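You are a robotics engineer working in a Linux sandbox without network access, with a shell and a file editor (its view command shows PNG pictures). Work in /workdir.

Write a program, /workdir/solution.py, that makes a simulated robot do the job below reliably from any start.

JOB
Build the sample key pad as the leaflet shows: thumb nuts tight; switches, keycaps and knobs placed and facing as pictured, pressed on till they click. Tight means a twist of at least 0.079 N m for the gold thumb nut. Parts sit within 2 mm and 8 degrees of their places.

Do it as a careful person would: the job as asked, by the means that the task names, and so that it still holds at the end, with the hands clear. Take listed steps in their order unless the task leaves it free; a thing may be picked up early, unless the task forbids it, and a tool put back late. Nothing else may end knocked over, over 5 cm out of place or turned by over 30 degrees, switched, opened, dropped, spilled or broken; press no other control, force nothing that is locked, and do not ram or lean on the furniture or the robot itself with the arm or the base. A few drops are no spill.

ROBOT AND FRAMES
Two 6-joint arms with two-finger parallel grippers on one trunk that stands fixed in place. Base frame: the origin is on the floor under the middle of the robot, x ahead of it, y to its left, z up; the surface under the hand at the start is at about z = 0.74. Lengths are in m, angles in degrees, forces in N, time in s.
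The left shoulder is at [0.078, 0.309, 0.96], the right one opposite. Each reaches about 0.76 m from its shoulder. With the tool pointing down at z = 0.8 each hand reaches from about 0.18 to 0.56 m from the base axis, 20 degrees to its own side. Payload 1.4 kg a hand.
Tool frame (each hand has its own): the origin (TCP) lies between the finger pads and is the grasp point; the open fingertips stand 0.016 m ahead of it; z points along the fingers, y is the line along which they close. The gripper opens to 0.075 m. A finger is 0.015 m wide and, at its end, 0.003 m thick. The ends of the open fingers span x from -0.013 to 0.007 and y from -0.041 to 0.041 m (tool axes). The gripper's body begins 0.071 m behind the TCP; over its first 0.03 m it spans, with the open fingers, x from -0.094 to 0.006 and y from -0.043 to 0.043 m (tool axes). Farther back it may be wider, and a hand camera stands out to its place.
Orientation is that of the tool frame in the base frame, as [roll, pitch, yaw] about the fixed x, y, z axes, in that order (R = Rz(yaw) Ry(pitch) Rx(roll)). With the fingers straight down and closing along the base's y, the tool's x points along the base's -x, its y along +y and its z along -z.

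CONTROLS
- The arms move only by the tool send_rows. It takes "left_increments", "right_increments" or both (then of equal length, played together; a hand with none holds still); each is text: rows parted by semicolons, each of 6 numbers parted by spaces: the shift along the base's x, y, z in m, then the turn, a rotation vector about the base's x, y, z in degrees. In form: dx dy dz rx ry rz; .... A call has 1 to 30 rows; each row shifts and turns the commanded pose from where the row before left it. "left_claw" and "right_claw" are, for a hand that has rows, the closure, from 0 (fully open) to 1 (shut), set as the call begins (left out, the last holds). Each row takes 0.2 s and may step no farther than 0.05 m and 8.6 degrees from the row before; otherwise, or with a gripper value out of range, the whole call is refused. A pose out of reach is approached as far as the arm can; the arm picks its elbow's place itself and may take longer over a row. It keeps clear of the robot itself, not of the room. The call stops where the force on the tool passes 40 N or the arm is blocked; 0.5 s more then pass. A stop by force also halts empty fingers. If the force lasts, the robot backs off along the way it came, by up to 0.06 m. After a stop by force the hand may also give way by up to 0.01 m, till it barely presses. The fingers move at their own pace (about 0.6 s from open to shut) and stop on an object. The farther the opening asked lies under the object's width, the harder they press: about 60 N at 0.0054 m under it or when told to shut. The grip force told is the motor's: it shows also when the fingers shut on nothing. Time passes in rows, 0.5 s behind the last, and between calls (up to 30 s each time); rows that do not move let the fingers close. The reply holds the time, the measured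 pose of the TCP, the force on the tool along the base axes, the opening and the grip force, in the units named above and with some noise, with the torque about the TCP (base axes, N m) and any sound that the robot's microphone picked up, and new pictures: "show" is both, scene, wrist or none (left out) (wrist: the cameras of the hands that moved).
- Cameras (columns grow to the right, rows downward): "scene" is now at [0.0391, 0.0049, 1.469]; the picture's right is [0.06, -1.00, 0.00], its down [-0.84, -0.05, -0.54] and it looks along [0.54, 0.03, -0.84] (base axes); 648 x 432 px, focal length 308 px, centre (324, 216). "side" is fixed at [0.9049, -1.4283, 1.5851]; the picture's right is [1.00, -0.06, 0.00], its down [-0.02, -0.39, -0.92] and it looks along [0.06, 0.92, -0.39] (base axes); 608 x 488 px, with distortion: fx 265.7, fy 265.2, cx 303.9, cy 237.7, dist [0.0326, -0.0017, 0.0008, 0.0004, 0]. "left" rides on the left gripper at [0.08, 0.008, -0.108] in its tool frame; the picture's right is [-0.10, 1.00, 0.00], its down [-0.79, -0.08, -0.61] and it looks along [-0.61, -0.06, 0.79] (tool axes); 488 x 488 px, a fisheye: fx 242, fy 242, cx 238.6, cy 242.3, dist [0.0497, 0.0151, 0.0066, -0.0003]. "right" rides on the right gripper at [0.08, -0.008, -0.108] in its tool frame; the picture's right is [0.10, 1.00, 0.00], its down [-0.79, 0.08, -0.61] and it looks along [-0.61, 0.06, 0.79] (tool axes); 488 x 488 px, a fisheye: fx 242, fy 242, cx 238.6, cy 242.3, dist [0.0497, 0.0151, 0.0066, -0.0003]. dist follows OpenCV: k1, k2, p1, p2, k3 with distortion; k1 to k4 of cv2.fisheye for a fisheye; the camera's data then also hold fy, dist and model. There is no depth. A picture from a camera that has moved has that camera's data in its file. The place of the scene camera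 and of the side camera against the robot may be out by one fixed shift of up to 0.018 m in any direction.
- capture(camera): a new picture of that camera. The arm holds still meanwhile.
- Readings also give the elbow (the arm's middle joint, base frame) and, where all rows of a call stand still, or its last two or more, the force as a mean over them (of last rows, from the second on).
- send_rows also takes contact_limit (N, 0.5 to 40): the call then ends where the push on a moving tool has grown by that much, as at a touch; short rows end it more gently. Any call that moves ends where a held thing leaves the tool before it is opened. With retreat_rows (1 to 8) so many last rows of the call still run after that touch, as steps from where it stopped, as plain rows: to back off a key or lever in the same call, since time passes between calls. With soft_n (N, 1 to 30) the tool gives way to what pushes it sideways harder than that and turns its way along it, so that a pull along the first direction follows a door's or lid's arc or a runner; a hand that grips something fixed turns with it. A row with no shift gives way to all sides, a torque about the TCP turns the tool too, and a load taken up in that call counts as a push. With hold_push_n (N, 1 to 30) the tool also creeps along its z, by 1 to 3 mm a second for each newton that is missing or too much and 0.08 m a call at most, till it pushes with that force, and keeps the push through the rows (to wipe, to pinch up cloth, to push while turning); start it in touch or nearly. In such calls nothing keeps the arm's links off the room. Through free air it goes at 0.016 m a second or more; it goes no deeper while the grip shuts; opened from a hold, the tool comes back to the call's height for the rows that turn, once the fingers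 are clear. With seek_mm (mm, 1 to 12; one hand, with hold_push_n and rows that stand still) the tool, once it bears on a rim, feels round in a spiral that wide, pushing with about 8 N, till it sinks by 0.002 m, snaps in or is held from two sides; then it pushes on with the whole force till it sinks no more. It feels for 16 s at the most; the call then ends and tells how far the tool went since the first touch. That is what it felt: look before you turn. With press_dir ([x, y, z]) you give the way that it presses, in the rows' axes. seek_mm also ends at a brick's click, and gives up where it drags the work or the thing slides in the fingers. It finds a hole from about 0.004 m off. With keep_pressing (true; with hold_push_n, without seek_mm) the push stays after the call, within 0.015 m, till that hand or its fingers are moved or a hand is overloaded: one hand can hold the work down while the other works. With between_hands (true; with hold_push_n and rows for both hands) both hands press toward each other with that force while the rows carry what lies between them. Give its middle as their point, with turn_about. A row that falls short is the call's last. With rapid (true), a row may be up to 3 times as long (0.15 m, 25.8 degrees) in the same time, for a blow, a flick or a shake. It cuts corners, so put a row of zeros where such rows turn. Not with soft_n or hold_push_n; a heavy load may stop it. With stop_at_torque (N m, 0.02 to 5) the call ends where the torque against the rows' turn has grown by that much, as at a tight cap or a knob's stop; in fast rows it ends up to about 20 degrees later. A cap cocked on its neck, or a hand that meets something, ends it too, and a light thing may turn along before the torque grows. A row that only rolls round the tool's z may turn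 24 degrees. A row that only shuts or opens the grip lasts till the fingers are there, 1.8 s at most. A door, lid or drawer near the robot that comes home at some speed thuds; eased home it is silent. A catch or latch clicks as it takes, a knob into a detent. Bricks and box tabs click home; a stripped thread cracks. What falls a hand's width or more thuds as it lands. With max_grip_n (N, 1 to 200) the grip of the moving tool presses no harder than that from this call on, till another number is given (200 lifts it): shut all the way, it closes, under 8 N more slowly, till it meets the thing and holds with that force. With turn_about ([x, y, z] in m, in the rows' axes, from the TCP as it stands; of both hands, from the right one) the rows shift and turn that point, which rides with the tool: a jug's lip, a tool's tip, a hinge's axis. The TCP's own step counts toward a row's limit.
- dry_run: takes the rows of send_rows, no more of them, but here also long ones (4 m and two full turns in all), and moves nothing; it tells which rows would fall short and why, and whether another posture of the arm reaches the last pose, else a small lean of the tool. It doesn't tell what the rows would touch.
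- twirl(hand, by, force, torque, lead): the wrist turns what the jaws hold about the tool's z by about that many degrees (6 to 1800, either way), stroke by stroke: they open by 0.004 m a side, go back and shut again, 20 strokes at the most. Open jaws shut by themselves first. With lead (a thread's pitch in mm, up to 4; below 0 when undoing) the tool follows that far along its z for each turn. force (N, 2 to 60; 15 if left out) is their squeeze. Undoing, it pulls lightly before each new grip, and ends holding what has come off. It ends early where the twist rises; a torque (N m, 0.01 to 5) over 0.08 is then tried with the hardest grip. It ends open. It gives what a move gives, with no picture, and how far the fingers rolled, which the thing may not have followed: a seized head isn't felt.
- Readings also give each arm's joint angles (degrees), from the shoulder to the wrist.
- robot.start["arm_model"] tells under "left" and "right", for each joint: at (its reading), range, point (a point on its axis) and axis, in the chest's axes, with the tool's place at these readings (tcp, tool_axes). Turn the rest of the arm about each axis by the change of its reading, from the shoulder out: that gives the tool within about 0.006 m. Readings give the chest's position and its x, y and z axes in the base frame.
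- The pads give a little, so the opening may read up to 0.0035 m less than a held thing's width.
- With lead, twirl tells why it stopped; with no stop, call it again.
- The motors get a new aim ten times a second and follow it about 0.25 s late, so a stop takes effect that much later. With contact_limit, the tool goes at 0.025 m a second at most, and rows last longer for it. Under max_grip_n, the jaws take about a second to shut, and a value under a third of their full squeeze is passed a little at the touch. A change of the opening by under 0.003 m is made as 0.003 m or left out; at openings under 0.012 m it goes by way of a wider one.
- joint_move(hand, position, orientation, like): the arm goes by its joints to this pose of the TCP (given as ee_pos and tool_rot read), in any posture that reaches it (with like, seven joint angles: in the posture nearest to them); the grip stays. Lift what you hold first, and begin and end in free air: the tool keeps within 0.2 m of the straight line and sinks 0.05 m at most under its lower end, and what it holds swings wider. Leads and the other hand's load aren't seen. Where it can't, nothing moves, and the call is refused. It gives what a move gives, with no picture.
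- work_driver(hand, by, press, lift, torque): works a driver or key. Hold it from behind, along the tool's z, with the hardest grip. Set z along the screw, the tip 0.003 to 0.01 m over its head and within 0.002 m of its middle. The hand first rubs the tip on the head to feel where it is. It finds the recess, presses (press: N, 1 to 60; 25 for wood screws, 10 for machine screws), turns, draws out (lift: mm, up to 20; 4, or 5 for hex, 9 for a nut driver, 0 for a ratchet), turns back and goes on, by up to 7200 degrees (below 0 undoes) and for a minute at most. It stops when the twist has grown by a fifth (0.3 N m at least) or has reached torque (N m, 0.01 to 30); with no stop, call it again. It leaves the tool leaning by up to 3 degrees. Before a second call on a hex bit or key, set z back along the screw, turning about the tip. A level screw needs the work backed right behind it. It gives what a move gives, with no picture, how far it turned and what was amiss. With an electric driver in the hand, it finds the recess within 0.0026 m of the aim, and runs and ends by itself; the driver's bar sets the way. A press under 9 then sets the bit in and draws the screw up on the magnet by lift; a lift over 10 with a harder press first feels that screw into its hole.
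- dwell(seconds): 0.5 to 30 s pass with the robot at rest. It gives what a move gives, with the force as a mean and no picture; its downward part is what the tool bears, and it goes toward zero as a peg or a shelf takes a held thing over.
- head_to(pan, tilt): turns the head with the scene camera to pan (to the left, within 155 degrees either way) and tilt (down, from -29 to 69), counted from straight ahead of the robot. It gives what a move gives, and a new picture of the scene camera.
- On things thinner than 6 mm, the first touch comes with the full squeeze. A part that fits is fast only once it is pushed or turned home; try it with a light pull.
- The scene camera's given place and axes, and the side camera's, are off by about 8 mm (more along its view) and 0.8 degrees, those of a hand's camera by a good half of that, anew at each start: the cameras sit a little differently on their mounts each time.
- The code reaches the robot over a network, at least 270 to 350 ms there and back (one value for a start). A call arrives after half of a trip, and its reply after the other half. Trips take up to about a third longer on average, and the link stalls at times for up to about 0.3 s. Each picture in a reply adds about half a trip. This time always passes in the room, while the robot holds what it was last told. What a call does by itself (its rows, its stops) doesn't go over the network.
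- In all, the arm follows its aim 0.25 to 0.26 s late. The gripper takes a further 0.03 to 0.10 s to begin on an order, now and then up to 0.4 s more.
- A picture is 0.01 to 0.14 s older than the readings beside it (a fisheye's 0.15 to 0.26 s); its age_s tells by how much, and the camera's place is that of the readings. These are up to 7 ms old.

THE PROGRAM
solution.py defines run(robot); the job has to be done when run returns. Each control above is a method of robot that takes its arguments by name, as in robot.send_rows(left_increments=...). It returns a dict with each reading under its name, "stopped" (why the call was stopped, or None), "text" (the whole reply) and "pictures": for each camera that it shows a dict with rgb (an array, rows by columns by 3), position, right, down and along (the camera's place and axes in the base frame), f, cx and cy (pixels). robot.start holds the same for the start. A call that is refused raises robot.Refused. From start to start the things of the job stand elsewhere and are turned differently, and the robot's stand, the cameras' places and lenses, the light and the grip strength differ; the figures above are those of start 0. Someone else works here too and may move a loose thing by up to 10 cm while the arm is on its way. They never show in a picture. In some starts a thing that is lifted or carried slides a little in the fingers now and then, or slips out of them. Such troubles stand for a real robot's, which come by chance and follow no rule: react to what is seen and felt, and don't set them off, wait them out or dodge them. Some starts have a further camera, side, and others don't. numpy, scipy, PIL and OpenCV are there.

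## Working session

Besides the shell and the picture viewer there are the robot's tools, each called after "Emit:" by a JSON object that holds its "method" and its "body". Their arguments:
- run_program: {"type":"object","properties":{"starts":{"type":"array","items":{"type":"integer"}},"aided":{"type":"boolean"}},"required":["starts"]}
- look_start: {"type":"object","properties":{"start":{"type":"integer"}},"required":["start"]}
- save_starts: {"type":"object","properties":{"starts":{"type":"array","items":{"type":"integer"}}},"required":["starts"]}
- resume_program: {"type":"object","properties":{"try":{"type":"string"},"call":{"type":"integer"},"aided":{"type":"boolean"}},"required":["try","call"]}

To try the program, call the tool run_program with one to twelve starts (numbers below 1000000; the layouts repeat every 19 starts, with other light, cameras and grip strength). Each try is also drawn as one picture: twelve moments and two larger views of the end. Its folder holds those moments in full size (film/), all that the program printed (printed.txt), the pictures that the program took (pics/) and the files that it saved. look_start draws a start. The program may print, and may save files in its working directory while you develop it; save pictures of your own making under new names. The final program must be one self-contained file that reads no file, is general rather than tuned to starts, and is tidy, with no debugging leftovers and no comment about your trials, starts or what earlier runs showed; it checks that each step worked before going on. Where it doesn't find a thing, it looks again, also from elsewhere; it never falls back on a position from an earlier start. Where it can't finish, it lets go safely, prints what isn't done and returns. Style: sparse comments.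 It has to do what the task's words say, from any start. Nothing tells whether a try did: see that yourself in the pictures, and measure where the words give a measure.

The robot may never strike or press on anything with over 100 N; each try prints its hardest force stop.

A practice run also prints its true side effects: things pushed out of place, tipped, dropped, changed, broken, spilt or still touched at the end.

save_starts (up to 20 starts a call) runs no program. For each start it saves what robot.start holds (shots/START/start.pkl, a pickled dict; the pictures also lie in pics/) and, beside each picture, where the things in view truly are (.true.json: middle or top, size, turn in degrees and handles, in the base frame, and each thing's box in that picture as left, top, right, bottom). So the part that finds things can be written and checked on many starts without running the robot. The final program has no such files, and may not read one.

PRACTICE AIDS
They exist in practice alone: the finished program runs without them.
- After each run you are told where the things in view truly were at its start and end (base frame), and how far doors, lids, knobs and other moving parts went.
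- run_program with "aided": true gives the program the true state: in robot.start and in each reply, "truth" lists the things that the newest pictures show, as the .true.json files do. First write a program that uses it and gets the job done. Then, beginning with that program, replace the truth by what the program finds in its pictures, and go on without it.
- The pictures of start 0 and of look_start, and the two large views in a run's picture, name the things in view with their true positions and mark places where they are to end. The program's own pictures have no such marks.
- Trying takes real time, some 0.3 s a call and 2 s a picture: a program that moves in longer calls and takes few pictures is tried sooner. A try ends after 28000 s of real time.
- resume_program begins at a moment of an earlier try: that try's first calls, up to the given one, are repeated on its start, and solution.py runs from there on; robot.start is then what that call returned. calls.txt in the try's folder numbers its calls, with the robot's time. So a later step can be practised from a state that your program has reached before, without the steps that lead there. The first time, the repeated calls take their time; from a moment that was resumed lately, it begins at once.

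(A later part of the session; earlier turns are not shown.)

```bash
cd /workdir && ls && wc -l src/*.py exp/*.py dev.py dv.py ds.py && cat ds.py && cat t1.py && cat t2.py
```

```text
__pycache__
an1.py
an2.py
an3.py
an4.py
an5.py
an6.py
an7.py
build.sh
dev.py
ds.py
dv.py
e.py
exp
exp_head.py
fit_base.pkl
fit_board.pkl
fit_plate.pkl
fitdims.py
geo.py
kin.py
lay.py
lib.py
lib.sh
mod0.py
o1
o1.txt
o2
o2.txt
padviews.pkl
pics
runs
shots
solution.py
src
start0
t1.py
t2.py
t3.py
t4.py
t5.py
t6.py
t7.py
t8.py
t9.py
tab.py
v
vz.py
   66 src/a_geo.py
  169 src/b_shapes.py
  142 src/c_view.py
  279 src/d_arm.py
   61 src/e_world.py
   60 src/f_plan.py
  138 src/g_bench.py
   20 exp/e1.py
   37 exp/e2.py
   92 exp/h1.py
  146 exp/h2.py
   22 exp/survey.py
   32 exp/x.py
  119 dev.py
   53 dv.py
   28 ds.py
 1464 total
"""Survey dataset: DS(layout) -> .views (final calibration), .parts (true poses in my world)."""
from dv import *
import lib, glob, lay
class _U(pickle.Unpickler):
    def persistent_load(s,k): return None if k=='robot' else SHAPES[k[6:]] if k.startswith('shape:') else getattr(lib,k[6:],None) or type(k[6:],(),{})
KIND={'gold thumb nut':'nut','plain silver knob':'knob'}
def short(n): return KIND.get(n) or n.split()[0]
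def kind(n): return KIND.get(n) or ('switch' if 'switch' in n else 'cap')
class DS:
    def __init__(s,k):
        s.run=sorted(glob.glob('runs/0[23]*_start%d'%(k+19)))[-1][5:]; s.R=Run(s.run); s.k=k
        s.n0,s.B=_U(open(f'runs/{s.run}/ck_survey.pkl','rb')).load()
        for a in s.B.arms: s.R.arms[a.side].cal=a.cal.copy(); s.R.arms[a.side].grip=a.grip.copy()
        T={}
        for r in [s.R.start]+[l[3] for l in s.R.log]:
            for t in r.get('truth') or []:
                if not any(t['name']==n and (np.linalg.norm(np.array(t['centre'])-c)<.003 or t['name'] not in KIND) for n,c in T): T[t['name'],tuple(t['centre'])]=t
        s.truth=list(T.values())
        b=[t for t in s.truth if t['name']=='key pad base'][0]
        s.W=upright(s.B.base.T)@inv(pose([*b['centre'][:2],TABLE],rz(b['yaw'])))
        s.parts=[(short(t['name']),kind(t['name']),s.W@pose([*t['centre'][:2],t['foot_top_z'][0] if t['tilt']<3 else TABLE],rz(t['yaw'])),t['tilt']) for t in s.truth if t['size'][0]<.025 and t['centre'][1]>-.5 and 'batt' not in t['name'] and 'red thumb' not in t['name']]
        s.ns=[e['n'] for e in s.R.views]; s.survey=[n for n in s.ns if n<=s.n0]; s.close=[n for n in s.ns if n>s.n0]
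    def view(s,n):
        v=s.R.view(n,False); v.eye=v.arm.camera(v.q); return v
def crop(v,P,size=40,mm=36):
    X=carry(inv(v.eye),P); uv=v.project(X); r=mm*MM/2/np.linalg.norm(X)*242; s=size/2/r
    M=np.array([[s,0,size/2-s*uv[0]],[0,s,size/2-s*uv[1]]])
    return np.ascontiguousarray(cv2.warpAffine((255*(v.rgb[:,:,::-1]*v.gain/255).clip(0,1)**.8).astype(np.uint8),M,(size,size),flags=cv2.INTER_CUBIC)[::-1,::-1])
from ds import *
import time
out=[]
for k in range(19):
    D=DS(k)
    for n in D.ns:
        v=D.view(n)
        if k==8 and v.arm.side=='right': continue
        P=Plan(v); 
        for name,kd,T,tilt in D.parts:
            X=carry(inv(v.eye),T[:3,3]+.007*UP); uv=v.project(X); r=np.linalg.norm(X); slant=r/(v.eye[2,3]-TABLE)
            if tilt>3 or r>.36 or slant>1.8 or not v.inside(uv,20) or hidden(v.hand,X[None],.012)[0]: continue
            if r>.22 and (n+int(T[0,3]*1000))%3: continue
            f=v.locate(SHAPES[kd],inv(v.eye)@T,spread(3,.1,2,4),v.hand,2); S=v.eye@f.T
            hull=cv2.convexHull(v.project(carry(f.T,SHAPES[kd].corners())).astype(np.float32))[:,0]; c=hull.mean(0)
            m=np.zeros((488,488),np.uint8); cv2.fillConvexPoly(m,(c+.8*(hull-c)).round().astype(np.int32),1)
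            m2=np.zeros((488,488),np.uint8); cv2.fillConvexPoly(m2,(c+2.2*(hull-c)).round().astype(np.int32),1); cv2.fillConvexPoly(m2,(c+1.5*(hull-c)).round().astype(np.int32),0)
            out.append(dict(k=k,n=n,name=name,kind=kd,r=r,slant=slant,q=f.quality,d=(S-T)[:3,3],dyaw=(yaw_of(S)-yaw_of(T)+180)%360-180,px=v.rgb[m>0],ring=np.median(v.rgb[m2>0],0),bench=P.bench,T=f.T,side=v.arm.side,close=n>D.n0))
pickle.dump(out,open('small.pkl','wb')); print(len(out))
import pickle,numpy as np
np.set_printoptions(precision=2,suppress=True,linewidth=200)
O=pickle.load(open('small.pkl','rb'))
def feat(c): l=np.log(c); return np.c_[l[:,1],l[:,0]-l[:,1],l[:,2]-l[:,1]]
for name in ['red','brown','blue','yellow','white','green','orange','grey','nut','knob']:
    A=[o for o in O if o['name']==name]; a=[o for o in A if o['q']>.45 and np.linalg.norm(o['d'])<.008]
    F=feat(np.array([(np.median(o['px'],0)+4)/(o['ring']+4) for o in a])); G=feat(np.array([(np.median(o['px'],0)+4)/o['bench'] for o in a]))
    c=[o for o in A if o['r']<.19]; q=np.array([o['q'] for o in c]); z=np.array([o['d'][2] for o in c if o['q']>.4])*1e3
    print('%-6s %3d/%3d'%(name,len(a),len(A)),'ring',F.mean(0),F.std(0),'glob',G.mean(0),G.std(0),'q close',np.percentile(q,[5,50]),'far',np.percentile([o['q'] for o in A if o['r']>.25],[5,50]),'z %.1f %.1f'%(z.mean(),z.std()))
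print(np.percentile(feat(np.array([o['bench'] for o in O])),[1,50,99],axis=0), np.percentile(feat(np.array([(o['ring']+4)/o['bench'] for o in O])),[1,50,99],axis=0))
```

```bash
cd /workdir && cat src/a_geo.py src/b_shapes.py src/c_view.py
```

```text
import cv2
import numpy as np
from scipy.spatial import ConvexHull
from scipy.spatial.transform import Rotation

MM = 1e-3
UP = np.array([0., 0., 1.])
TABLE = 0.74


def turn(w):
    t = np.sqrt(np.dot(w, w))
    if t < 1e-12:
        return np.eye(3)
    K = np.array([[0, -w[2], w[1]], [w[2], 0, -w[0]], [-w[1], w[0], 0]]) / t
    return np.eye(3) + np.sin(t) * K + (1 - np.cos(t)) * K @ K


def rotvec(R):
    return Rotation.from_matrix(R).as_rotvec()


def rx(deg):
    return turn([np.radians(deg), 0, 0])


def ry(deg):
    return turn([0, np.radians(deg), 0])


def rz(deg):
    return turn([0, 0, np.radians(deg)])


def pose(p=(0, 0, 0), R=np.eye(3)):
    T = np.eye(4)
    T[:3, :3], T[:3, 3] = R, p
    return T


def inv(T):
    return pose(-T[:3, :3].T @ T[:3, 3], T[:3, :3].T)


def carry(T, X):
    return np.asarray(X) @ T[:3, :3].T + T[:3, 3]


def nudge(T, d):
    """T moved by d = (shift, rotation vector) in its own axes."""
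    return T @ pose(d[:3], turn(d[3:]))


def offset(A, B):
    """The d for which nudge(A, d) is B."""
    D = inv(A) @ B
    return np.r_[D[:3, 3], rotvec(D[:3, :3])]


def unit(v):
    v = np.asarray(v, float)
    return v / np.maximum(np.linalg.norm(v, axis=-1, keepdims=True), 1e-12)


def yaw_of(T):
    return np.degrees(np.arctan2(T[1, 0], T[0, 0]))


# ---------------------------------------------------------------- shapes (drawn in mm)

def square(a, b=None, x=0, y=0):
    b = a if b is None else b
    return np.array([[-a, -b], [a, -b], [a, b], [-a, b]]) / 2 + [x, y]


def circle(d, x=0, y=0, n=24):
    t = np.arange(n) * 2 * np.pi / n
    return d / 2 * np.c_[np.cos(t), np.sin(t)] + [x, y]


def rounded(a, b, r):
    arc = circle(2 * r, n=12)
    return np.vstack([arc[np.arange(k, k + 4) % 12] + c
                      for k, c in zip((6, 9, 0, 3), square(a - 2 * r, b - 2 * r))])


class Shape:
    """Points along the edges of a thing, and the convex solids that hide what lies behind it."""

    def __init__(self, step=2):
        self.step, self.solids = step * MM, []
        self.points, self.along, self.face1, self.face2 = (np.zeros((0, 3)) for _ in range(4))
        self.smooth = np.zeros(0, bool)

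    def edge(self, a, b, face1, face2, smooth=False):
        n = max(1, round(np.linalg.norm(b - a) / self.step))
        self.points = np.vstack([self.points, a + np.outer((np.arange(n) + .5) / n, b - a)])
        self.along = np.vstack([self.along, np.tile(unit(b - a), (n, 1))])
        self.face1 = np.vstack([self.face1, np.tile(face1, (n, 1))])
        self.face2 = np.vstack([self.face2, np.tile(face2, (n, 1))])
        self.smooth = np.r_[self.smooth, np.full(n, smooth)]

    def loft(self, *rings, smooth=False, edges=True, solid=True, soft=()):
        """A convex body through (height, outline) rings; soft rings show only in silhouette."""
        V = [np.c_[ring, np.full(len(ring), z)] * MM for z, ring in rings]
        n = len(V[0])
        sides = [unit(np.cross(np.roll(a, -1, 0) - a, b - a)) for a, b in zip(V, V[1:])]
        faces = [np.tile(-UP, (n, 1))] + sides + [np.tile(UP, (n, 1))]
        for k, v in enumerate(V if edges else []):
            for i in range(n):
                self.edge(v[i], v[(i + 1) % n], faces[k][i], faces[k + 1][i], k in soft)
                if k:
                    self.edge(V[k - 1][i], v[i], sides[k - 1][i - 1], sides[k - 1][i], smooth)
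        if solid:
            normals, corners = np.vstack(sides + [UP, -UP]), np.vstack(V)
            self.solids.append((normals, (corners @ normals.T).max(0), corners))
        return self

    def prism(self, z0, z1, outline, **kw):
        return self.loft((z0, outline), (z1, outline), **kw)

    def mark(self, z, outline, face=UP):
        v = np.c_[outline, np.full(len(outline), z)] * MM
        for i in range(len(v)):
            self.edge(v[i - 1], v[i], face, face)
        return self

    def add(self, other, T=np.eye(4)):
        R = T[:3, :3]
        self.points = np.vstack([self.points, carry(T, other.points)])
        for name in ('along', 'face1', 'face2'):
            setattr(self, name, np.vstack([getattr(self, name), getattr(other, name) @ R.T]))
        self.smooth = np.r_[self.smooth, other.smooth]
        self.solids += moved(other.solids, T)
        return self

    def corners(self):
        return np.vstack([s[2] for s in self.solids])


def moved(solids, T):
    R = T[:3, :3]
    return [(A @ R.T, b + A @ R.T @ T[:3, 3], carry(T, V)) for A, b, V in solids]


def hidden(solids, X, grow=0.):
    """Which points X the solids hide from the origin."""
    out, rays = np.zeros(len(X), bool), unit(X)
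    for A, b, V in solids:
        axis = unit(V.mean(0))
        cone = np.arccos((unit(V) @ axis).min()) + .05
        i = np.flatnonzero(~out & (rays @ axis > np.cos(cone)))
        slope = X[i] @ A.T
        t = (b + grow) / np.where(np.abs(slope) < 1e-12, 1e-12, slope)
        out[i] = np.where(slope < 0, t, 0).max(1).clip(0) < np.where(slope >= 0, t, 1).min(1).clip(None, 1)
    return out


STUDS, SHAFTS = (-85, 85), (28, 56)
KEYS = tuple(-58 + 19.05 * k for k in range(4))
DECK, RAILS, STUD_TOP = 12, 16, 30
BOARD_THICK, PLATE_THICK, SHAFT_TOP = 1.6, 5, 19.6
PLATE_TOP = RAILS + BOARD_THICK + PLATE_THICK


def base_shape():
    s = Shape().prism(2, DECK, rounded(189.4, 49.8, 5), smooth=True)
    for x in STUDS:
        s.prism(DECK, RAILS, square(140, 5, 0, np.sign(x) * 14))
        s.prism(DECK, RAILS, circle(9.5, x, n=6))
        s.prism(RAILS, STUD_TOP - .5, circle(4, x, n=12), smooth=True)
    return s.mark(DECK, square(60, 6.2, -50, -21.9))


def board_shape():
    s = Shape().prism(0, BOARD_THICK, square(186, 44), soft=(0,))
    for x in STUDS:
        s.mark(BOARD_THICK, circle(4.7, x, n=8)).mark(BOARD_THICK, circle(9.4, x, n=16))
    for x in KEYS:
        s.mark(BOARD_THICK, circle(3.5, x, n=8)).mark(BOARD_THICK, circle(8.2, x, n=16))
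    for x in SHAFTS:
        s.prism(BOARD_THICK, 7.6, square(12, x=x))
        s.prism(7.6, SHAFT_TOP - .5, circle(5.9, x, n=12), smooth=True)
    return s


def plate_shape():
    s = Shape().prism(0, PLATE_THICK, square(188, 46), solid=False)
    holes = sorted([(x, 4.6) for x in STUDS] + [(x, 14.3) for x in KEYS] + [(x, 14.7) for x in SHAFTS])
    for x, size in holes:
        s.mark(PLATE_THICK, square(size, x=x) if size > 5 else circle(size, x, n=8))
    for x in KEYS:
        s.mark(PLATE_THICK, square(14, 7, x, -16.5))
    ends = [-94] + [x + side * size / 2 for x, size in holes for side in (-1, 1)] + [94]
    bars = [square(b - a, 16, (a + b) / 2) for a, b in zip(ends[::2], ends[1::2])]
    bars += [square(188, 15.8, 0, side * 15.1) for side in (-1, 1)]
    bars += [square(6, 6, x, side * 5.3) for x in STUDS for side in (-1, 1)]
    for bar in bars:
        s.prism(0, PLATE_THICK, bar, edges=False)
    return s


def switch_shape():
    s = Shape(1).prism(0, 4, square(13.7))
    s.loft((4, square(15.4)), (8.7, square(15.4)), (10.8, square(13.6)), soft=(1,))
    return s.prism(10.8, 14.7, square(4, 1.3)).prism(10.8, 14.7, square(1.3, 4))


def cap_shape():
    return Shape(1).loft((0, square(17.9)), (7, square(17.9)), (10.3, square(14.5)), soft=(1,))


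def nut_shape():
    return Shape(1).prism(0, 13.6, circle(13.5, n=32), smooth=True)


def knob_shape():
    return Shape(1).loft((0, circle(18, n=40)), (15.2, circle(17.9, n=40)), (16, circle(16.2, n=40)),
                         smooth=True, soft=(1,))


def hand_shape(width, edges=False):
    """The fingers at this opening, and the gripper's body, in the tool frame."""
    s = Shape(1)
    for side in (-1, 1):
        def ring(z, far, near, thick):
            return z, square(near - far, thick, (near + far) / 2, side * (width / MM + thick) / 2)
        knee, root = ring(-10.8, -25.6, 6.5, 7.6), ring(-30, -32.7, 7.1, 14.8)
        s.loft(knee, ring(16, -5.3, 6.5, 2.7), edges=edges, smooth=True, soft=(0, 1))
        s.loft(root, knee, edges=False).loft(ring(-66, -80, 10, 34), root, edges=False)
    return s.prism(-200, -55, square(108, 150, -42), edges=False)


SHAPES = dict(base=base_shape(), board=board_shape(), plate=plate_shape(), switch=switch_shape(),
              cap=cap_shape(), nut=nut_shape(), knob=knob_shape())


# ---------------------------------------------------------------- pictures

GAMMA = 1.5


def spread(shift, tilt, yaw=None, height=None):
    """Standard deviations of a pose: mm, and degrees."""
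    return np.r_[np.array([shift, shift, shift if height is None else height]) * MM,
                 np.radians([tilt, tilt, tilt if yaw is None else yaw])]


class Fit:
    def __init__(self, T, info=np.zeros((6, 6)), quality=0., count=0):
        self.T, self.info, self.quality, self.count = T, info, quality, count


class View:
    """A picture of a hand camera. Poses here are in the camera's frame."""

    def __init__(self, picture):
        self.rgb = picture['rgb'].astype(np.float32)
        self.f = np.array([picture['f'], picture.get('fy', picture['f'])])
        self.centre = np.array([picture['cx'], picture['cy']])
        self.dist = np.asarray(picture.get('dist', np.zeros(4)))
        axes = np.array([picture[k] for k in ('right', 'down', 'along')]).T
        self.told = pose(picture['position'], Rotation.from_matrix(axes).as_matrix())
        self.size = np.array(self.rgb.shape[1::-1])
        self.gain = 130 / max(np.median(self.rgb[20:200, 120:370, 1]), 30)
        self.soft = cv2.GaussianBlur((self.rgb * self.gain / 130) ** GAMMA, (0, 0), .6)
        self.slopes = {}

    def stretch(self, t):
        k, t2 = self.dist, t * t
        return t * (1 + t2 * (k[0] + t2 * (k[1] + t2 * (k[2] + t2 * k[3]))))

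    def project(self, X):
        r = np.maximum(np.hypot(X[..., 0], X[..., 1]), 1e-12)
        return self.centre + self.f * X[..., :2] * (self.stretch(np.arctan2(r, X[..., 2])) / r)[..., None]

    def rays(self, uv):
        p = (np.asarray(uv, float) - self.centre) / self.f
        angles = np.linspace(0, 1.4, 500)
        t = np.interp(np.linalg.norm(p, axis=-1), self.stretch(angles), angles)[..., None]
        return np.concatenate([unit(p) * np.sin(t), np.cos(t)], -1)

    def inside(self, uv, margin=4):
        return ((uv > margin) & (uv < self.size - 1 - margin)).all(-1) & \
            (np.linalg.norm((uv - self.centre) / self.f, axis=-1) < 1.12)

    def sample(self, image, uv, how=cv2.INTER_LINEAR):
        uv = uv.astype(np.float32)
        return cv2.remap(image, uv[..., 0], uv[..., 1], how, borderMode=cv2.BORDER_REPLICATE)

    def visible(self, shape, T, blockers):
        eye = unit(inv(T)[:3, 3] - shape.points)
        a, b = (eye * shape.face1).sum(1), (eye * shape.face2).sum(1)
        i = np.flatnonzero(np.where(shape.smooth, a * b < 0, np.maximum(a, b) > .08))
        i = i[self.inside(self.project(carry(T, shape.points[i])))]
        i = i[~hidden(blockers, carry(T, shape.points[i]), .7 * MM)]
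        return i[~hidden(moved(shape.solids, T), carry(T, shape.points[i]), -.1 * MM)]

    def outline(self, shape, T, i):
        """Pixels, edge normals and the pixels' derivatives by the pose."""
        P = shape.points[i]
        moves = [shape.along[i]] + [np.broadcast_to(e, P.shape) for e in np.eye(3)] + \
            [np.cross(e, P) for e in np.eye(3)]
        uv = self.project(carry(T, P))
        d = (self.project(carry(T, P + 1e-5 * np.array(moves))) - uv) / 1e-5
        return uv, unit(d[0])[:, ::-1] * [-1, 1], d[1:].transpose(1, 2, 0)

    def nearest_edges(self, uv, normal, reach):
        steps = np.arange(-reach - 1, reach + 1.01, .5)
        line = uv[:, None] + steps[:, None] * normal[:, None]
        side = (normal[:, ::-1] * [-1, 1])[:, None]
        profile = sum(self.sample(self.soft, line + k * side, cv2.INTER_CUBIC) for k in (-1, 0, 1)) / 3
        slope = np.linalg.norm(profile[:, 2:] - profile[:, :-2], axis=2)
        strength = slope[:, 1:-1] * 130 / GAMMA / (profile[:, 2:-2].max(2).clip(0) + .1) ** (1 - 1 / GAMMA)
        peak = (slope[:, 1:-1] >= slope[:, :-2]) & (slope[:, 1:-1] > slope[:, 2:])
        score = peak * np.minimum(strength, 25) * np.exp(-.5 * (steps[2:-2] / (.6 * reach)) ** 2)
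        row, j = np.arange(len(uv)), score.argmax(1)
        a, b, c = (slope[row, j + k] for k in range(3))
        weight = peak[row, j] * np.clip((strength[row, j] - 3) / 10, 0, 1)
        return steps[j + 2] + (.25 * (a - c) / np.minimum(a - 2 * b + c, -1e-9)).clip(-.3, .3), weight

    def refine(self, shape, T, prior, sigma, blockers, reaches=(3, 2, 1.5, 1.5)):
        stiff = np.diag(1 / sigma ** 2)
        for k, reach in enumerate(reaches):
            if k % 2 == 0:
                i = self.visible(shape, T, blockers)
            if len(i) < 12:
                return Fit(T)
            uv, normal, J = self.outline(shape, T, i)
            J = np.einsum('na,nak->nk', normal, J)
            gap, sure = self.nearest_edges(uv, normal, reach)
            d, off = np.zeros(6), offset(prior, T)
            for _ in range(4):
                w = sure / (1 + ((gap - J @ d) / (.3 * reach)) ** 2) ** 2 / .4 ** 2
                info = (J.T * w) @ J
                d = np.linalg.solve(info + stiff, (J.T * w) @ gap - stiff @ off)
            T = nudge(T, d)
        hits = sure * np.exp(-.5 * ((gap - J @ d) / .5) ** 2)
        return Fit(T, info, float(hits.mean()), len(i))

    def slope_image(self, blur):
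        if blur not in self.slopes:
            g = cv2.GaussianBlur(self.rgb * self.gain, (0, 0), blur) * blur / 8
            self.slopes[blur] = cv2.Sobel(g, cv2.CV_32F, 1, 0), cv2.Sobel(g, cv2.CV_32F, 0, 1)
        return self.slopes[blur]

    def guesses(self, shape, T, sigma, blockers, keep):
        """The poses about T whose edges best fall on the picture's."""
        i = self.visible(shape, T, blockers)
        if len(i) < 12:
            return []
        rng = np.random.default_rng(0)
        uv, normal, J = self.outline(shape, T, rng.permutation(i)[:120])
        normal = normal.astype(np.float32)
        J = (J * sigma).astype(np.float32)
        swing = np.sqrt((J ** 2).sum(1).mean(0))
        best = np.zeros((1, 6))
        for blur, jitter in ((2., np.ones(6) * 1.2), (2., 2.5 / swing), (1., 1.2 / swing), (1., .7 / swing)):
            jitter = np.minimum(jitter, 1.2 if len(best) == 1 else .6)
            count = 1200 if len(best) == 1 else 20
            d = np.vstack([best, np.repeat(best, count, 0) + rng.normal(size=(len(best) * count, 6)) * jitter])
            at = uv + (J.reshape(-1, 6) @ d.T.astype(np.float32)).T.reshape(len(d), -1, 2)
            gx, gy = (self.sample(g, at, cv2.INTER_NEAREST) for g in self.slope_image(blur))
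            across = gx * normal[:, :1] + gy * normal[:, 1:]
            score = np.sqrt(np.einsum('abc,abc->ab', across, across)).clip(0, 12).mean(1)
            best = d[np.argsort(-score + .03 * (d ** 2).sum(1))[:30]]
        apart = []
        for d in best:
            if all(np.linalg.norm((d - e) * swing) > 1.5 for e in apart):
                apart.append(d)
        return [nudge(T, d * sigma) for d in apart[:keep]]

    def locate(self, shape, T, sigma, blockers, keep=3):
        """The best fit of the shape near T, which is known to within sigma."""
        starts = [T] + self.guesses(shape, T, sigma, blockers, keep)
        fits = [self.refine(shape, S, T, sigma, blockers) for S in starts]
        return max(fits, key=lambda f: f.quality - .004 * ((offset(T, f.T) / sigma) ** 2).sum())
```

```bash
cd /workdir && cat src/d_arm.py src/e_world.py
```

```text
# ---------------------------------------------------------------- arms

JOINTS = [0, 1, 3, 4, 5, 6]
DOWN = np.diag([-1., 1., -1.])
TIP = np.array([2, 0, 16]) * MM
OPEN = 0.075
CAL_SIGMA = np.r_[np.radians([1.5, 1.5, 2, 4, 2, 2.5]), np.radians([3, 3, 5]), [3 * MM] * 3, np.radians([.5] * 3)]
CRUISE = TABLE + .11
LAG, SCATTER = np.radians([[.2, .6, .33, .15, .37, .33], [.12, .15, .2, .15, .1, .16]])
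RUN_UP = np.radians(.8)
SUBSETS = np.array([[k >> j & 1 for j in range(6)] for k in range(1, 64)])


def facing(heading, pitch=0, roll=0):
    """Fingers down, the camera behind them as seen along the heading; pitch swings them forward."""
    return rz(heading) @ ry(-pitch) @ rx(roll) @ DOWN


def lifted(T, dz):
    return pose(dz * UP) @ T


class Stuck(Exception):
    """A step did not work out."""


class Arm:
    """Joint angles are as read; tool and camera poses are the true ones, by the calibration."""

    def __init__(self, robot, side):
        self.robot, self.side, self.sign = robot, side, 1 if side == 'left' else -1
        start = robot.start
        model, chest = start['arm_model'][side], np.array(start['chest position'])
        self.home, self.limits = np.radians(model['at'])[JOINTS], np.radians(model['range'])[JOINTS]
        self.pivots, self.axes = np.array(model['point'])[JOINTS] + chest, unit(np.array(model['axis'])[JOINTS])
        self.flange = pose(model['tcp'] + chest, Rotation.from_matrix(np.transpose(model['tool_axes'])).as_matrix())
        self.read(start)
        self.mount = inv(self.chain(self.q)[0]) @ View(start['pictures'][side]).told
        self.grip = inv(self.mount)
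        self.cal = np.zeros(15)
        self.held = self.hold = None
        self.believe(self.q)

    def chain(self, q):
        R, t, pivots, axes = np.eye(3), np.zeros(3), np.zeros((6, 3)), np.zeros((6, 3))
        for j in range(6):
            pivots[j], axes[j] = R @ self.pivots[j] + t, R @ self.axes[j]
            R = R @ turn(self.axes[j] * (q[j] - self.home[j]))
            t = pivots[j] - R @ self.pivots[j]
        return pose(t, R) @ self.flange, pivots, axes

    def levers(self, q):
        """How gravity loads the shoulder, the elbow and the wrist."""
        T, pivots, axes = self.chain(q)
        return np.cross(axes[1:4], carry(T, [-.03, 0, -.1]) - pivots[1:4])[:, 2] + [.3, .2, 0]

    def bent(self, q, levers=None):
        return q + self.cal[:6] + np.r_[0, self.cal[6:9] * (self.levers(q) if levers is None else levers), 0, 0]

    def camera(self, q):
        return nudge(self.chain(self.bent(q))[0] @ self.mount, self.cal[9:])

    def tool(self, q=None):
        return self.camera(self.q if q is None else q) @ self.grip

    def nominal(self, T, q):
        """Joint angles near q that put the uncalibrated tool at T, or None."""
        q = q.copy()
        for _ in range(25):
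            now, pivots, axes = self.chain(q)
            error = np.r_[T[:3, 3] - now[:3, 3], rotvec(T[:3, :3] @ now[:3, :3].T)]
            if np.abs(error).max() < 1e-6:
                return q
            J = np.vstack([np.cross(axes, now[:3, 3] - pivots).T, axes.T])
            step = np.linalg.solve(J.T @ J + 1e-7 * np.eye(6), J.T @ error)
            q += step * min(1, .5 / np.abs(step).max())
            q[2] = max(q[2], np.radians(16))
        return None

    def solve(self, T, seed=None):
        """Joint angles that put the true tool at T, or None."""
        goal = T @ inv(nudge(self.mount, self.cal[9:]) @ self.grip)
        if seed is None:
            wrist = carry(goal, [-.044, 0, -.165]) - self.pivots[0]
            if np.hypot(*wrist[:2]) > .62:
                return None
            heading = np.arctan2(wrist[1], wrist[0])
            local = turn(-heading * UP) @ goal[:3, :3]
            roll = np.arctan2(local[1, 0], local[1, 1])
            seed = np.r_[-self.sign * heading, np.radians([40, 70, 55, 90]), self.sign * -roll]
        bent = self.nominal(goal, seed)
        if bent is None:
            return None
        q = bent - self.cal[:6]
        for _ in range(2):
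            q = q + bent - self.bent(q)
        return q

    def slack(self, q):
        """Degrees to the nearest joint limit or to the stretched elbow."""
        return np.degrees(min((q - self.limits[:, 0]).min(), (self.limits[:, 1] - q).min(), q[2] - np.radians(18)))

    def reaches(self, T, margin=5):
        """The joint angles for T if it is safely within reach and clear of the bench and the stand."""
        body = carry(T, [[.085, 0, -.11], [-.094, .06, -.07], [-.094, -.06, -.07], [0, .07, -.07], [0, -.07, -.07]])
        if (body[:, 2] < TABLE + .022).any() or ((body[:, 0] < .21) & (body[:, 2] < .9)).any():
            return None
        q = self.solve(T)
        return q if q is not None and self.slack(q) > margin else None

    def read(self, reply):
        self.reply, name = reply, self.side + '_'
        q = np.radians(reply[name + 'joint angles'])[JOINTS]
        T, pivots, axes = self.chain(q)
        R = Rotation.from_euler('xyz', reply[name + 'tool_rot'], degrees=True).as_matrix()
        J = np.vstack([np.cross(axes, T[:3, 3] - pivots).T * 15, axes.T, np.eye(6)])
        error = np.r_[(reply[name + 'ee_pos'] - T[:3, 3]) * 15, rotvec(R @ T[:3, :3].T), np.zeros(6)]
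        self.q = q + np.linalg.lstsq(J, error, rcond=None)[0]
        self.width, self.force = reply[name + 'width'], np.array(reply[name + 'ft_force'])

    def send(self, commands, claw=None, **options):
        """Play joint-space commands as rows. Returns the text of the replies."""
        rows, text, pace = [], '', 3 if options.get('rapid') else 1
        for q in commands:
            T = self.chain(q)[0]
            while True:
                step = np.r_[(T - self.aim)[:3, 3], np.degrees(rotvec(T[:3, :3] @ self.aim[:3, :3].T))]
                n = int(max(np.linalg.norm(step[:3]) / .048, np.linalg.norm(step[3:]) / 8.4) / pace) + 1
                step = np.r_[(step[:3] / n).round(4), (step[3:] / n).round(2)]  # the robot keeps no more digits
                self.aim = pose(self.aim[:3, 3] + step[:3], turn(np.radians(step[3:])) @ self.aim[:3, :3])
                rows.append(' '.join('%.4f' % v for v in step))
                if n == 1:
                    break
        self.command = commands[-1].copy()
        if claw is not None:
            options[self.side + '_claw'] = float(np.clip(1 - claw / OPEN, 0, 1))
        for k in range(0, len(rows), 30):
            options[self.side + '_increments'] = ';'.join(rows[k:k + 30])
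            self.read(self.robot.send_rows(**options))
            text += self.reply['text']
            if self.reply['stopped'] or 'out of reach' in text:
                self.believe(self.q)
                break
        return text

    def believe(self, command):
        self.command, self.aim = command.copy(), self.chain(command)[0]

    def path(self, q, T, step):
        """Joint angles on a way from q to T that does not dip under the straight line."""
        goal = self.solve(T)
        if goal is None or self.slack(goal) < 0:
            raise Stuck('the %s arm cannot reach there' % self.side)
        now, far = self.tool(q), np.degrees(np.abs(goal - q).max())
        d = offset(now, T)
        n = int(max(np.linalg.norm(d[:3]) / step, far / 7.5)) + 1
        way = []
        for s in np.arange(1, n) / n:
            between = q + s * (goal - q)
            S = nudge(now, s * d) if far < 25 else self.tool(between)
            S[2, 3] = max(S[2, 3], now[2, 3] + s * (T[2, 3] - now[2, 3]))
            better = self.solve(S, between)
            way.append(between if better is None or self.slack(better) < 0 else better)
        return way + [goal]

    def lead(self, way):
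        """Commands that run ahead of the way by what friction holds each joint back."""
        commands, last, play = [], self.q, np.zeros(6)
        for q in way:
            play = np.clip(play + (q - last) / np.radians(.25), -1, 1)
            commands.append(q + play * LAG)
            last = q
        return commands

    def go(self, *poses, step=.03, **options):
        """Move through the poses in free air."""
        way = [self.q]
        for T in poses:
            way += self.path(way[-1], T, step)
        commands = self.lead(way[1:])
        text = self.send(commands + commands[-1:], **options)
        if self.reply['stopped'] or 'out of reach' in text:
            raise Stuck('the %s arm was stopped on its way' % self.side)
        return text

    def bearing(self, point):
        return np.degrees(np.arctan2(*(point[:2] - self.pivots[0, :2])[::-1]))

    def viewpoint(self, point, swing, lean=0, height=.23):
        """A pose within reach that has the point in the clear part of the picture, or None."""
        bearing = self.bearing(point)
        for more in range(0, 50, 5):
            R = rz(bearing) @ ry(-lean - more) @ facing(swing * self.sign)
            sight = R @ unit([-.17, 0, 1])
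            T = pose(point + sight * height / sight[2] - R @ self.mount[:3, 3], R)
            if self.reaches(T) is not None:
                return T
        return None

    def above(self, T, height):
        """T raised to the height, and drawn in toward the shoulder as far as need be."""
        S = lifted(T, max(0, height - T[2, 3]))
        inward = unit((self.pivots[0] - T[:3, 3]) * [1, 1, 0])
        for k in range(12):
            if self.reaches(pose(k * .01 * inward) @ S, 2) is not None:
                return pose(k * .01 * inward) @ S
        return S

    def travel(self, T, height=CRUISE, **options):
        """Up, across and down to T."""
        now = self.tool()
        d = offset(now, T)
        near = np.hypot(*(T - now)[:2, 3]) < .02 and np.linalg.norm(d[3:]) < .15
        way = [] if near else [self.above(S, height) for S in (now, T) if S[2, 3] < height - .005]
        return self.go(*way, T, **options)

    def park(self):
        T = pose([.26, self.sign * .42, .97], facing(self.sign * 20))
        if np.linalg.norm((self.tool() - T)[:3, 3]) > .04:
            self.travel(T, step=.045)

    def miss(self, T, points):
        return carry(T, points) - carry(self.tool(), points)

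    def settle(self, T, across=.5, height=1., tilt=1., points=(TIP,), tries=8):
        """Bring the tool points within so many mm of their places at T, and the tool within so many degrees.

        A joint cannot creep: it backs off and comes again, landing a little differently each time.
        So as few joints as possible are moved, while friction holds the others.
        """
        scale = np.r_[np.tile([across, across, height], len(points)) * MM, np.radians([tilt] * 3)]
        lag = LAG.copy()
        for left in range(tries, -1, -1):
            now = self.tool()
            error = np.r_[self.miss(T, points).ravel(), rotvec(T[:3, :3] @ now[:3, :3].T)] / scale
            parts = error.reshape(-1, 3)
            if np.hypot(parts[:, 0], parts[:, 1]).max() < 1 and np.abs(parts[:, 2]).max() < 1:
                return True
            if not left:
                return False
            _, pivots, axes = self.chain(self.bent(self.q))
            J = np.vstack([np.cross(axes, p - pivots).T for p in carry(now, points)] + [axes.T]) / scale[:, None]
            plans = []
            for moving in SUBSETS:
                dq = np.linalg.lstsq(J * moving, error, rcond=None)[0] * moving
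                plans.append((((error - J @ dq) ** 2).sum() + .25 * ((J * moving * SCATTER) ** 2).sum(), moving, dq))
            _, moving, dq = min(plans, key=lambda plan: plan[0])
            rise = J[2:-3:3].sum(0)
            way = moving * np.where(np.abs(rise) * height > 60, -np.sign(rise), np.where(dq < 0, -1, 1))
            start = way * np.maximum(way * dq + 2 * LAG * (way * dq < RUN_UP), RUN_UP + 2 * LAG)
            goal = self.q + dq + way * lag
            self.send([goal - start * s for s in (1, 1, .7, .4, .2, 0, 0)])
            lag += .4 * moving * (way * (self.command - self.q) - lag)

    def jaws(self, width, force=200):
        self.send([self.q] * 2, claw=width, max_grip_n=force)

    def snap(self):
        view = View(self.robot.capture(camera=self.side)['pictures'][self.side])
        view.arm, view.q = self, self.q
        view.hand = moved(hand_shape(self.width).solids, self.grip)
        return view

    def find_fingers(self, views):
        """Where the open fingers are in the camera's frame."""
        shape, sigma = hand_shape(self.width, edges=True), spread(4, .05)
        tips = Shape().add(shape)
        keep = shape.points[:, 2] > 13 * MM
        for name in ('points', 'along', 'face1', 'face2', 'smooth'):
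            setattr(tips, name, np.repeat(getattr(shape, name)[keep], 2, 0))
        tips.solids = []
        shape.add(tips)
        fits = sorted((v.locate(shape, inv(self.mount), sigma, [], 6) for v in views), key=lambda f: -f.quality)
        good = [offset(inv(self.mount), f.T) for f in fits if f.quality > fits[0].quality - .1]
        self.grip = nudge(inv(self.mount), np.median(good, 0))
        for view in views:
            view.hand = moved(hand_shape(self.width).solids, self.grip)


# ---------------------------------------------------------------- calibration

FLAT = spread(1000, .1, 1000, height=.1)
LOOSE = spread(1000, 1000)
PICTURE_SLOP = spread(.5, .1)


class Landmark:
    """A thing at rest: its pose, and what is known of that without looking."""

    def __init__(self, T, sigma):
        self.T, self.prior, self.sigma = T, T.copy(), sigma


def lever_arms(T, pivots, axes):
    """How a thing at T seems to move, in its own axes, when the camera turns about each axis."""
    return -np.vstack([(np.cross(axes, T[:3, 3] - pivots) @ T[:3, :3]).T, (axes @ T[:3, :3]).T])


class Calibration:
    """Fits both arms' joint errors and camera mounts, and the landmarks, to all sightings."""

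    def __init__(self, arms):
        self.arms, self.sightings = arms, []

    def add(self, view, mark, fit):
        eye = inv(fit.T)
        J = np.c_[np.eye(6)[:, :3], lever_arms(np.eye(4), np.tile(eye[:3, 3], (3, 1)), np.eye(3))]
        slop = (J * PICTURE_SLOP ** 2) @ J.T + np.diag(spread(.2, .3, .1) ** 2)
        weight = fit.info @ np.linalg.inv(np.eye(6) + slop @ fit.info)
        self.sightings.append((view.arm, view.q, view.arm.levers(view.q), mark, fit.T, weight))

    def solve(self, rounds=2, scale=12):
        marks = list({id(s[3]): s[3] for s in self.sightings}.values())
        slot = {id(m): 30 + 6 * k + np.arange(6) for k, m in enumerate(marks)}
        slot.update({id(a): 15 * k + np.arange(15) for k, a in enumerate(self.arms)})
        for _ in range(rounds):
            sigma = np.concatenate([CAL_SIGMA] * 2 + [m.sigma for m in marks])
            H = np.diag(1 / sigma ** 2)
            g = -np.concatenate([a.cal for a in self.arms] + [offset(m.prior, m.T) for m in marks]) / sigma ** 2
            self.misfit = []
            for arm, q, levers, mark, seen, weight in self.sightings:
                flange, pivots, axes = arm.chain(arm.bent(q, levers))
                eye = nudge(flange @ arm.mount, arm.cal[9:])
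                by_joint = lever_arms(mark.T, pivots, axes)
                J = np.c_[by_joint, by_joint[:, 1:4] * levers,
                          np.vstack([-mark.T[:3, :3].T @ eye[:3, :3], np.zeros((3, 3))]),
                          lever_arms(mark.T, np.tile(eye[:3, 3], (3, 1)), eye[:3, :3].T), np.eye(6)]
                error = offset(mark.T, eye @ seen)
                self.misfit.append(error @ weight @ error)
                W = weight / (1 + self.misfit[-1] / scale)
                i = np.r_[slot[id(arm)], slot[id(mark)]]
                H[np.ix_(i, i)] += J.T @ W @ J
                g[i] += J.T @ W @ error
            step = np.linalg.solve(H, g)
            for arm in self.arms:
                arm.cal += step[slot[id(arm)]]
            for mark in marks:
                mark.T = nudge(mark.T, step[slot[id(mark)]])
```

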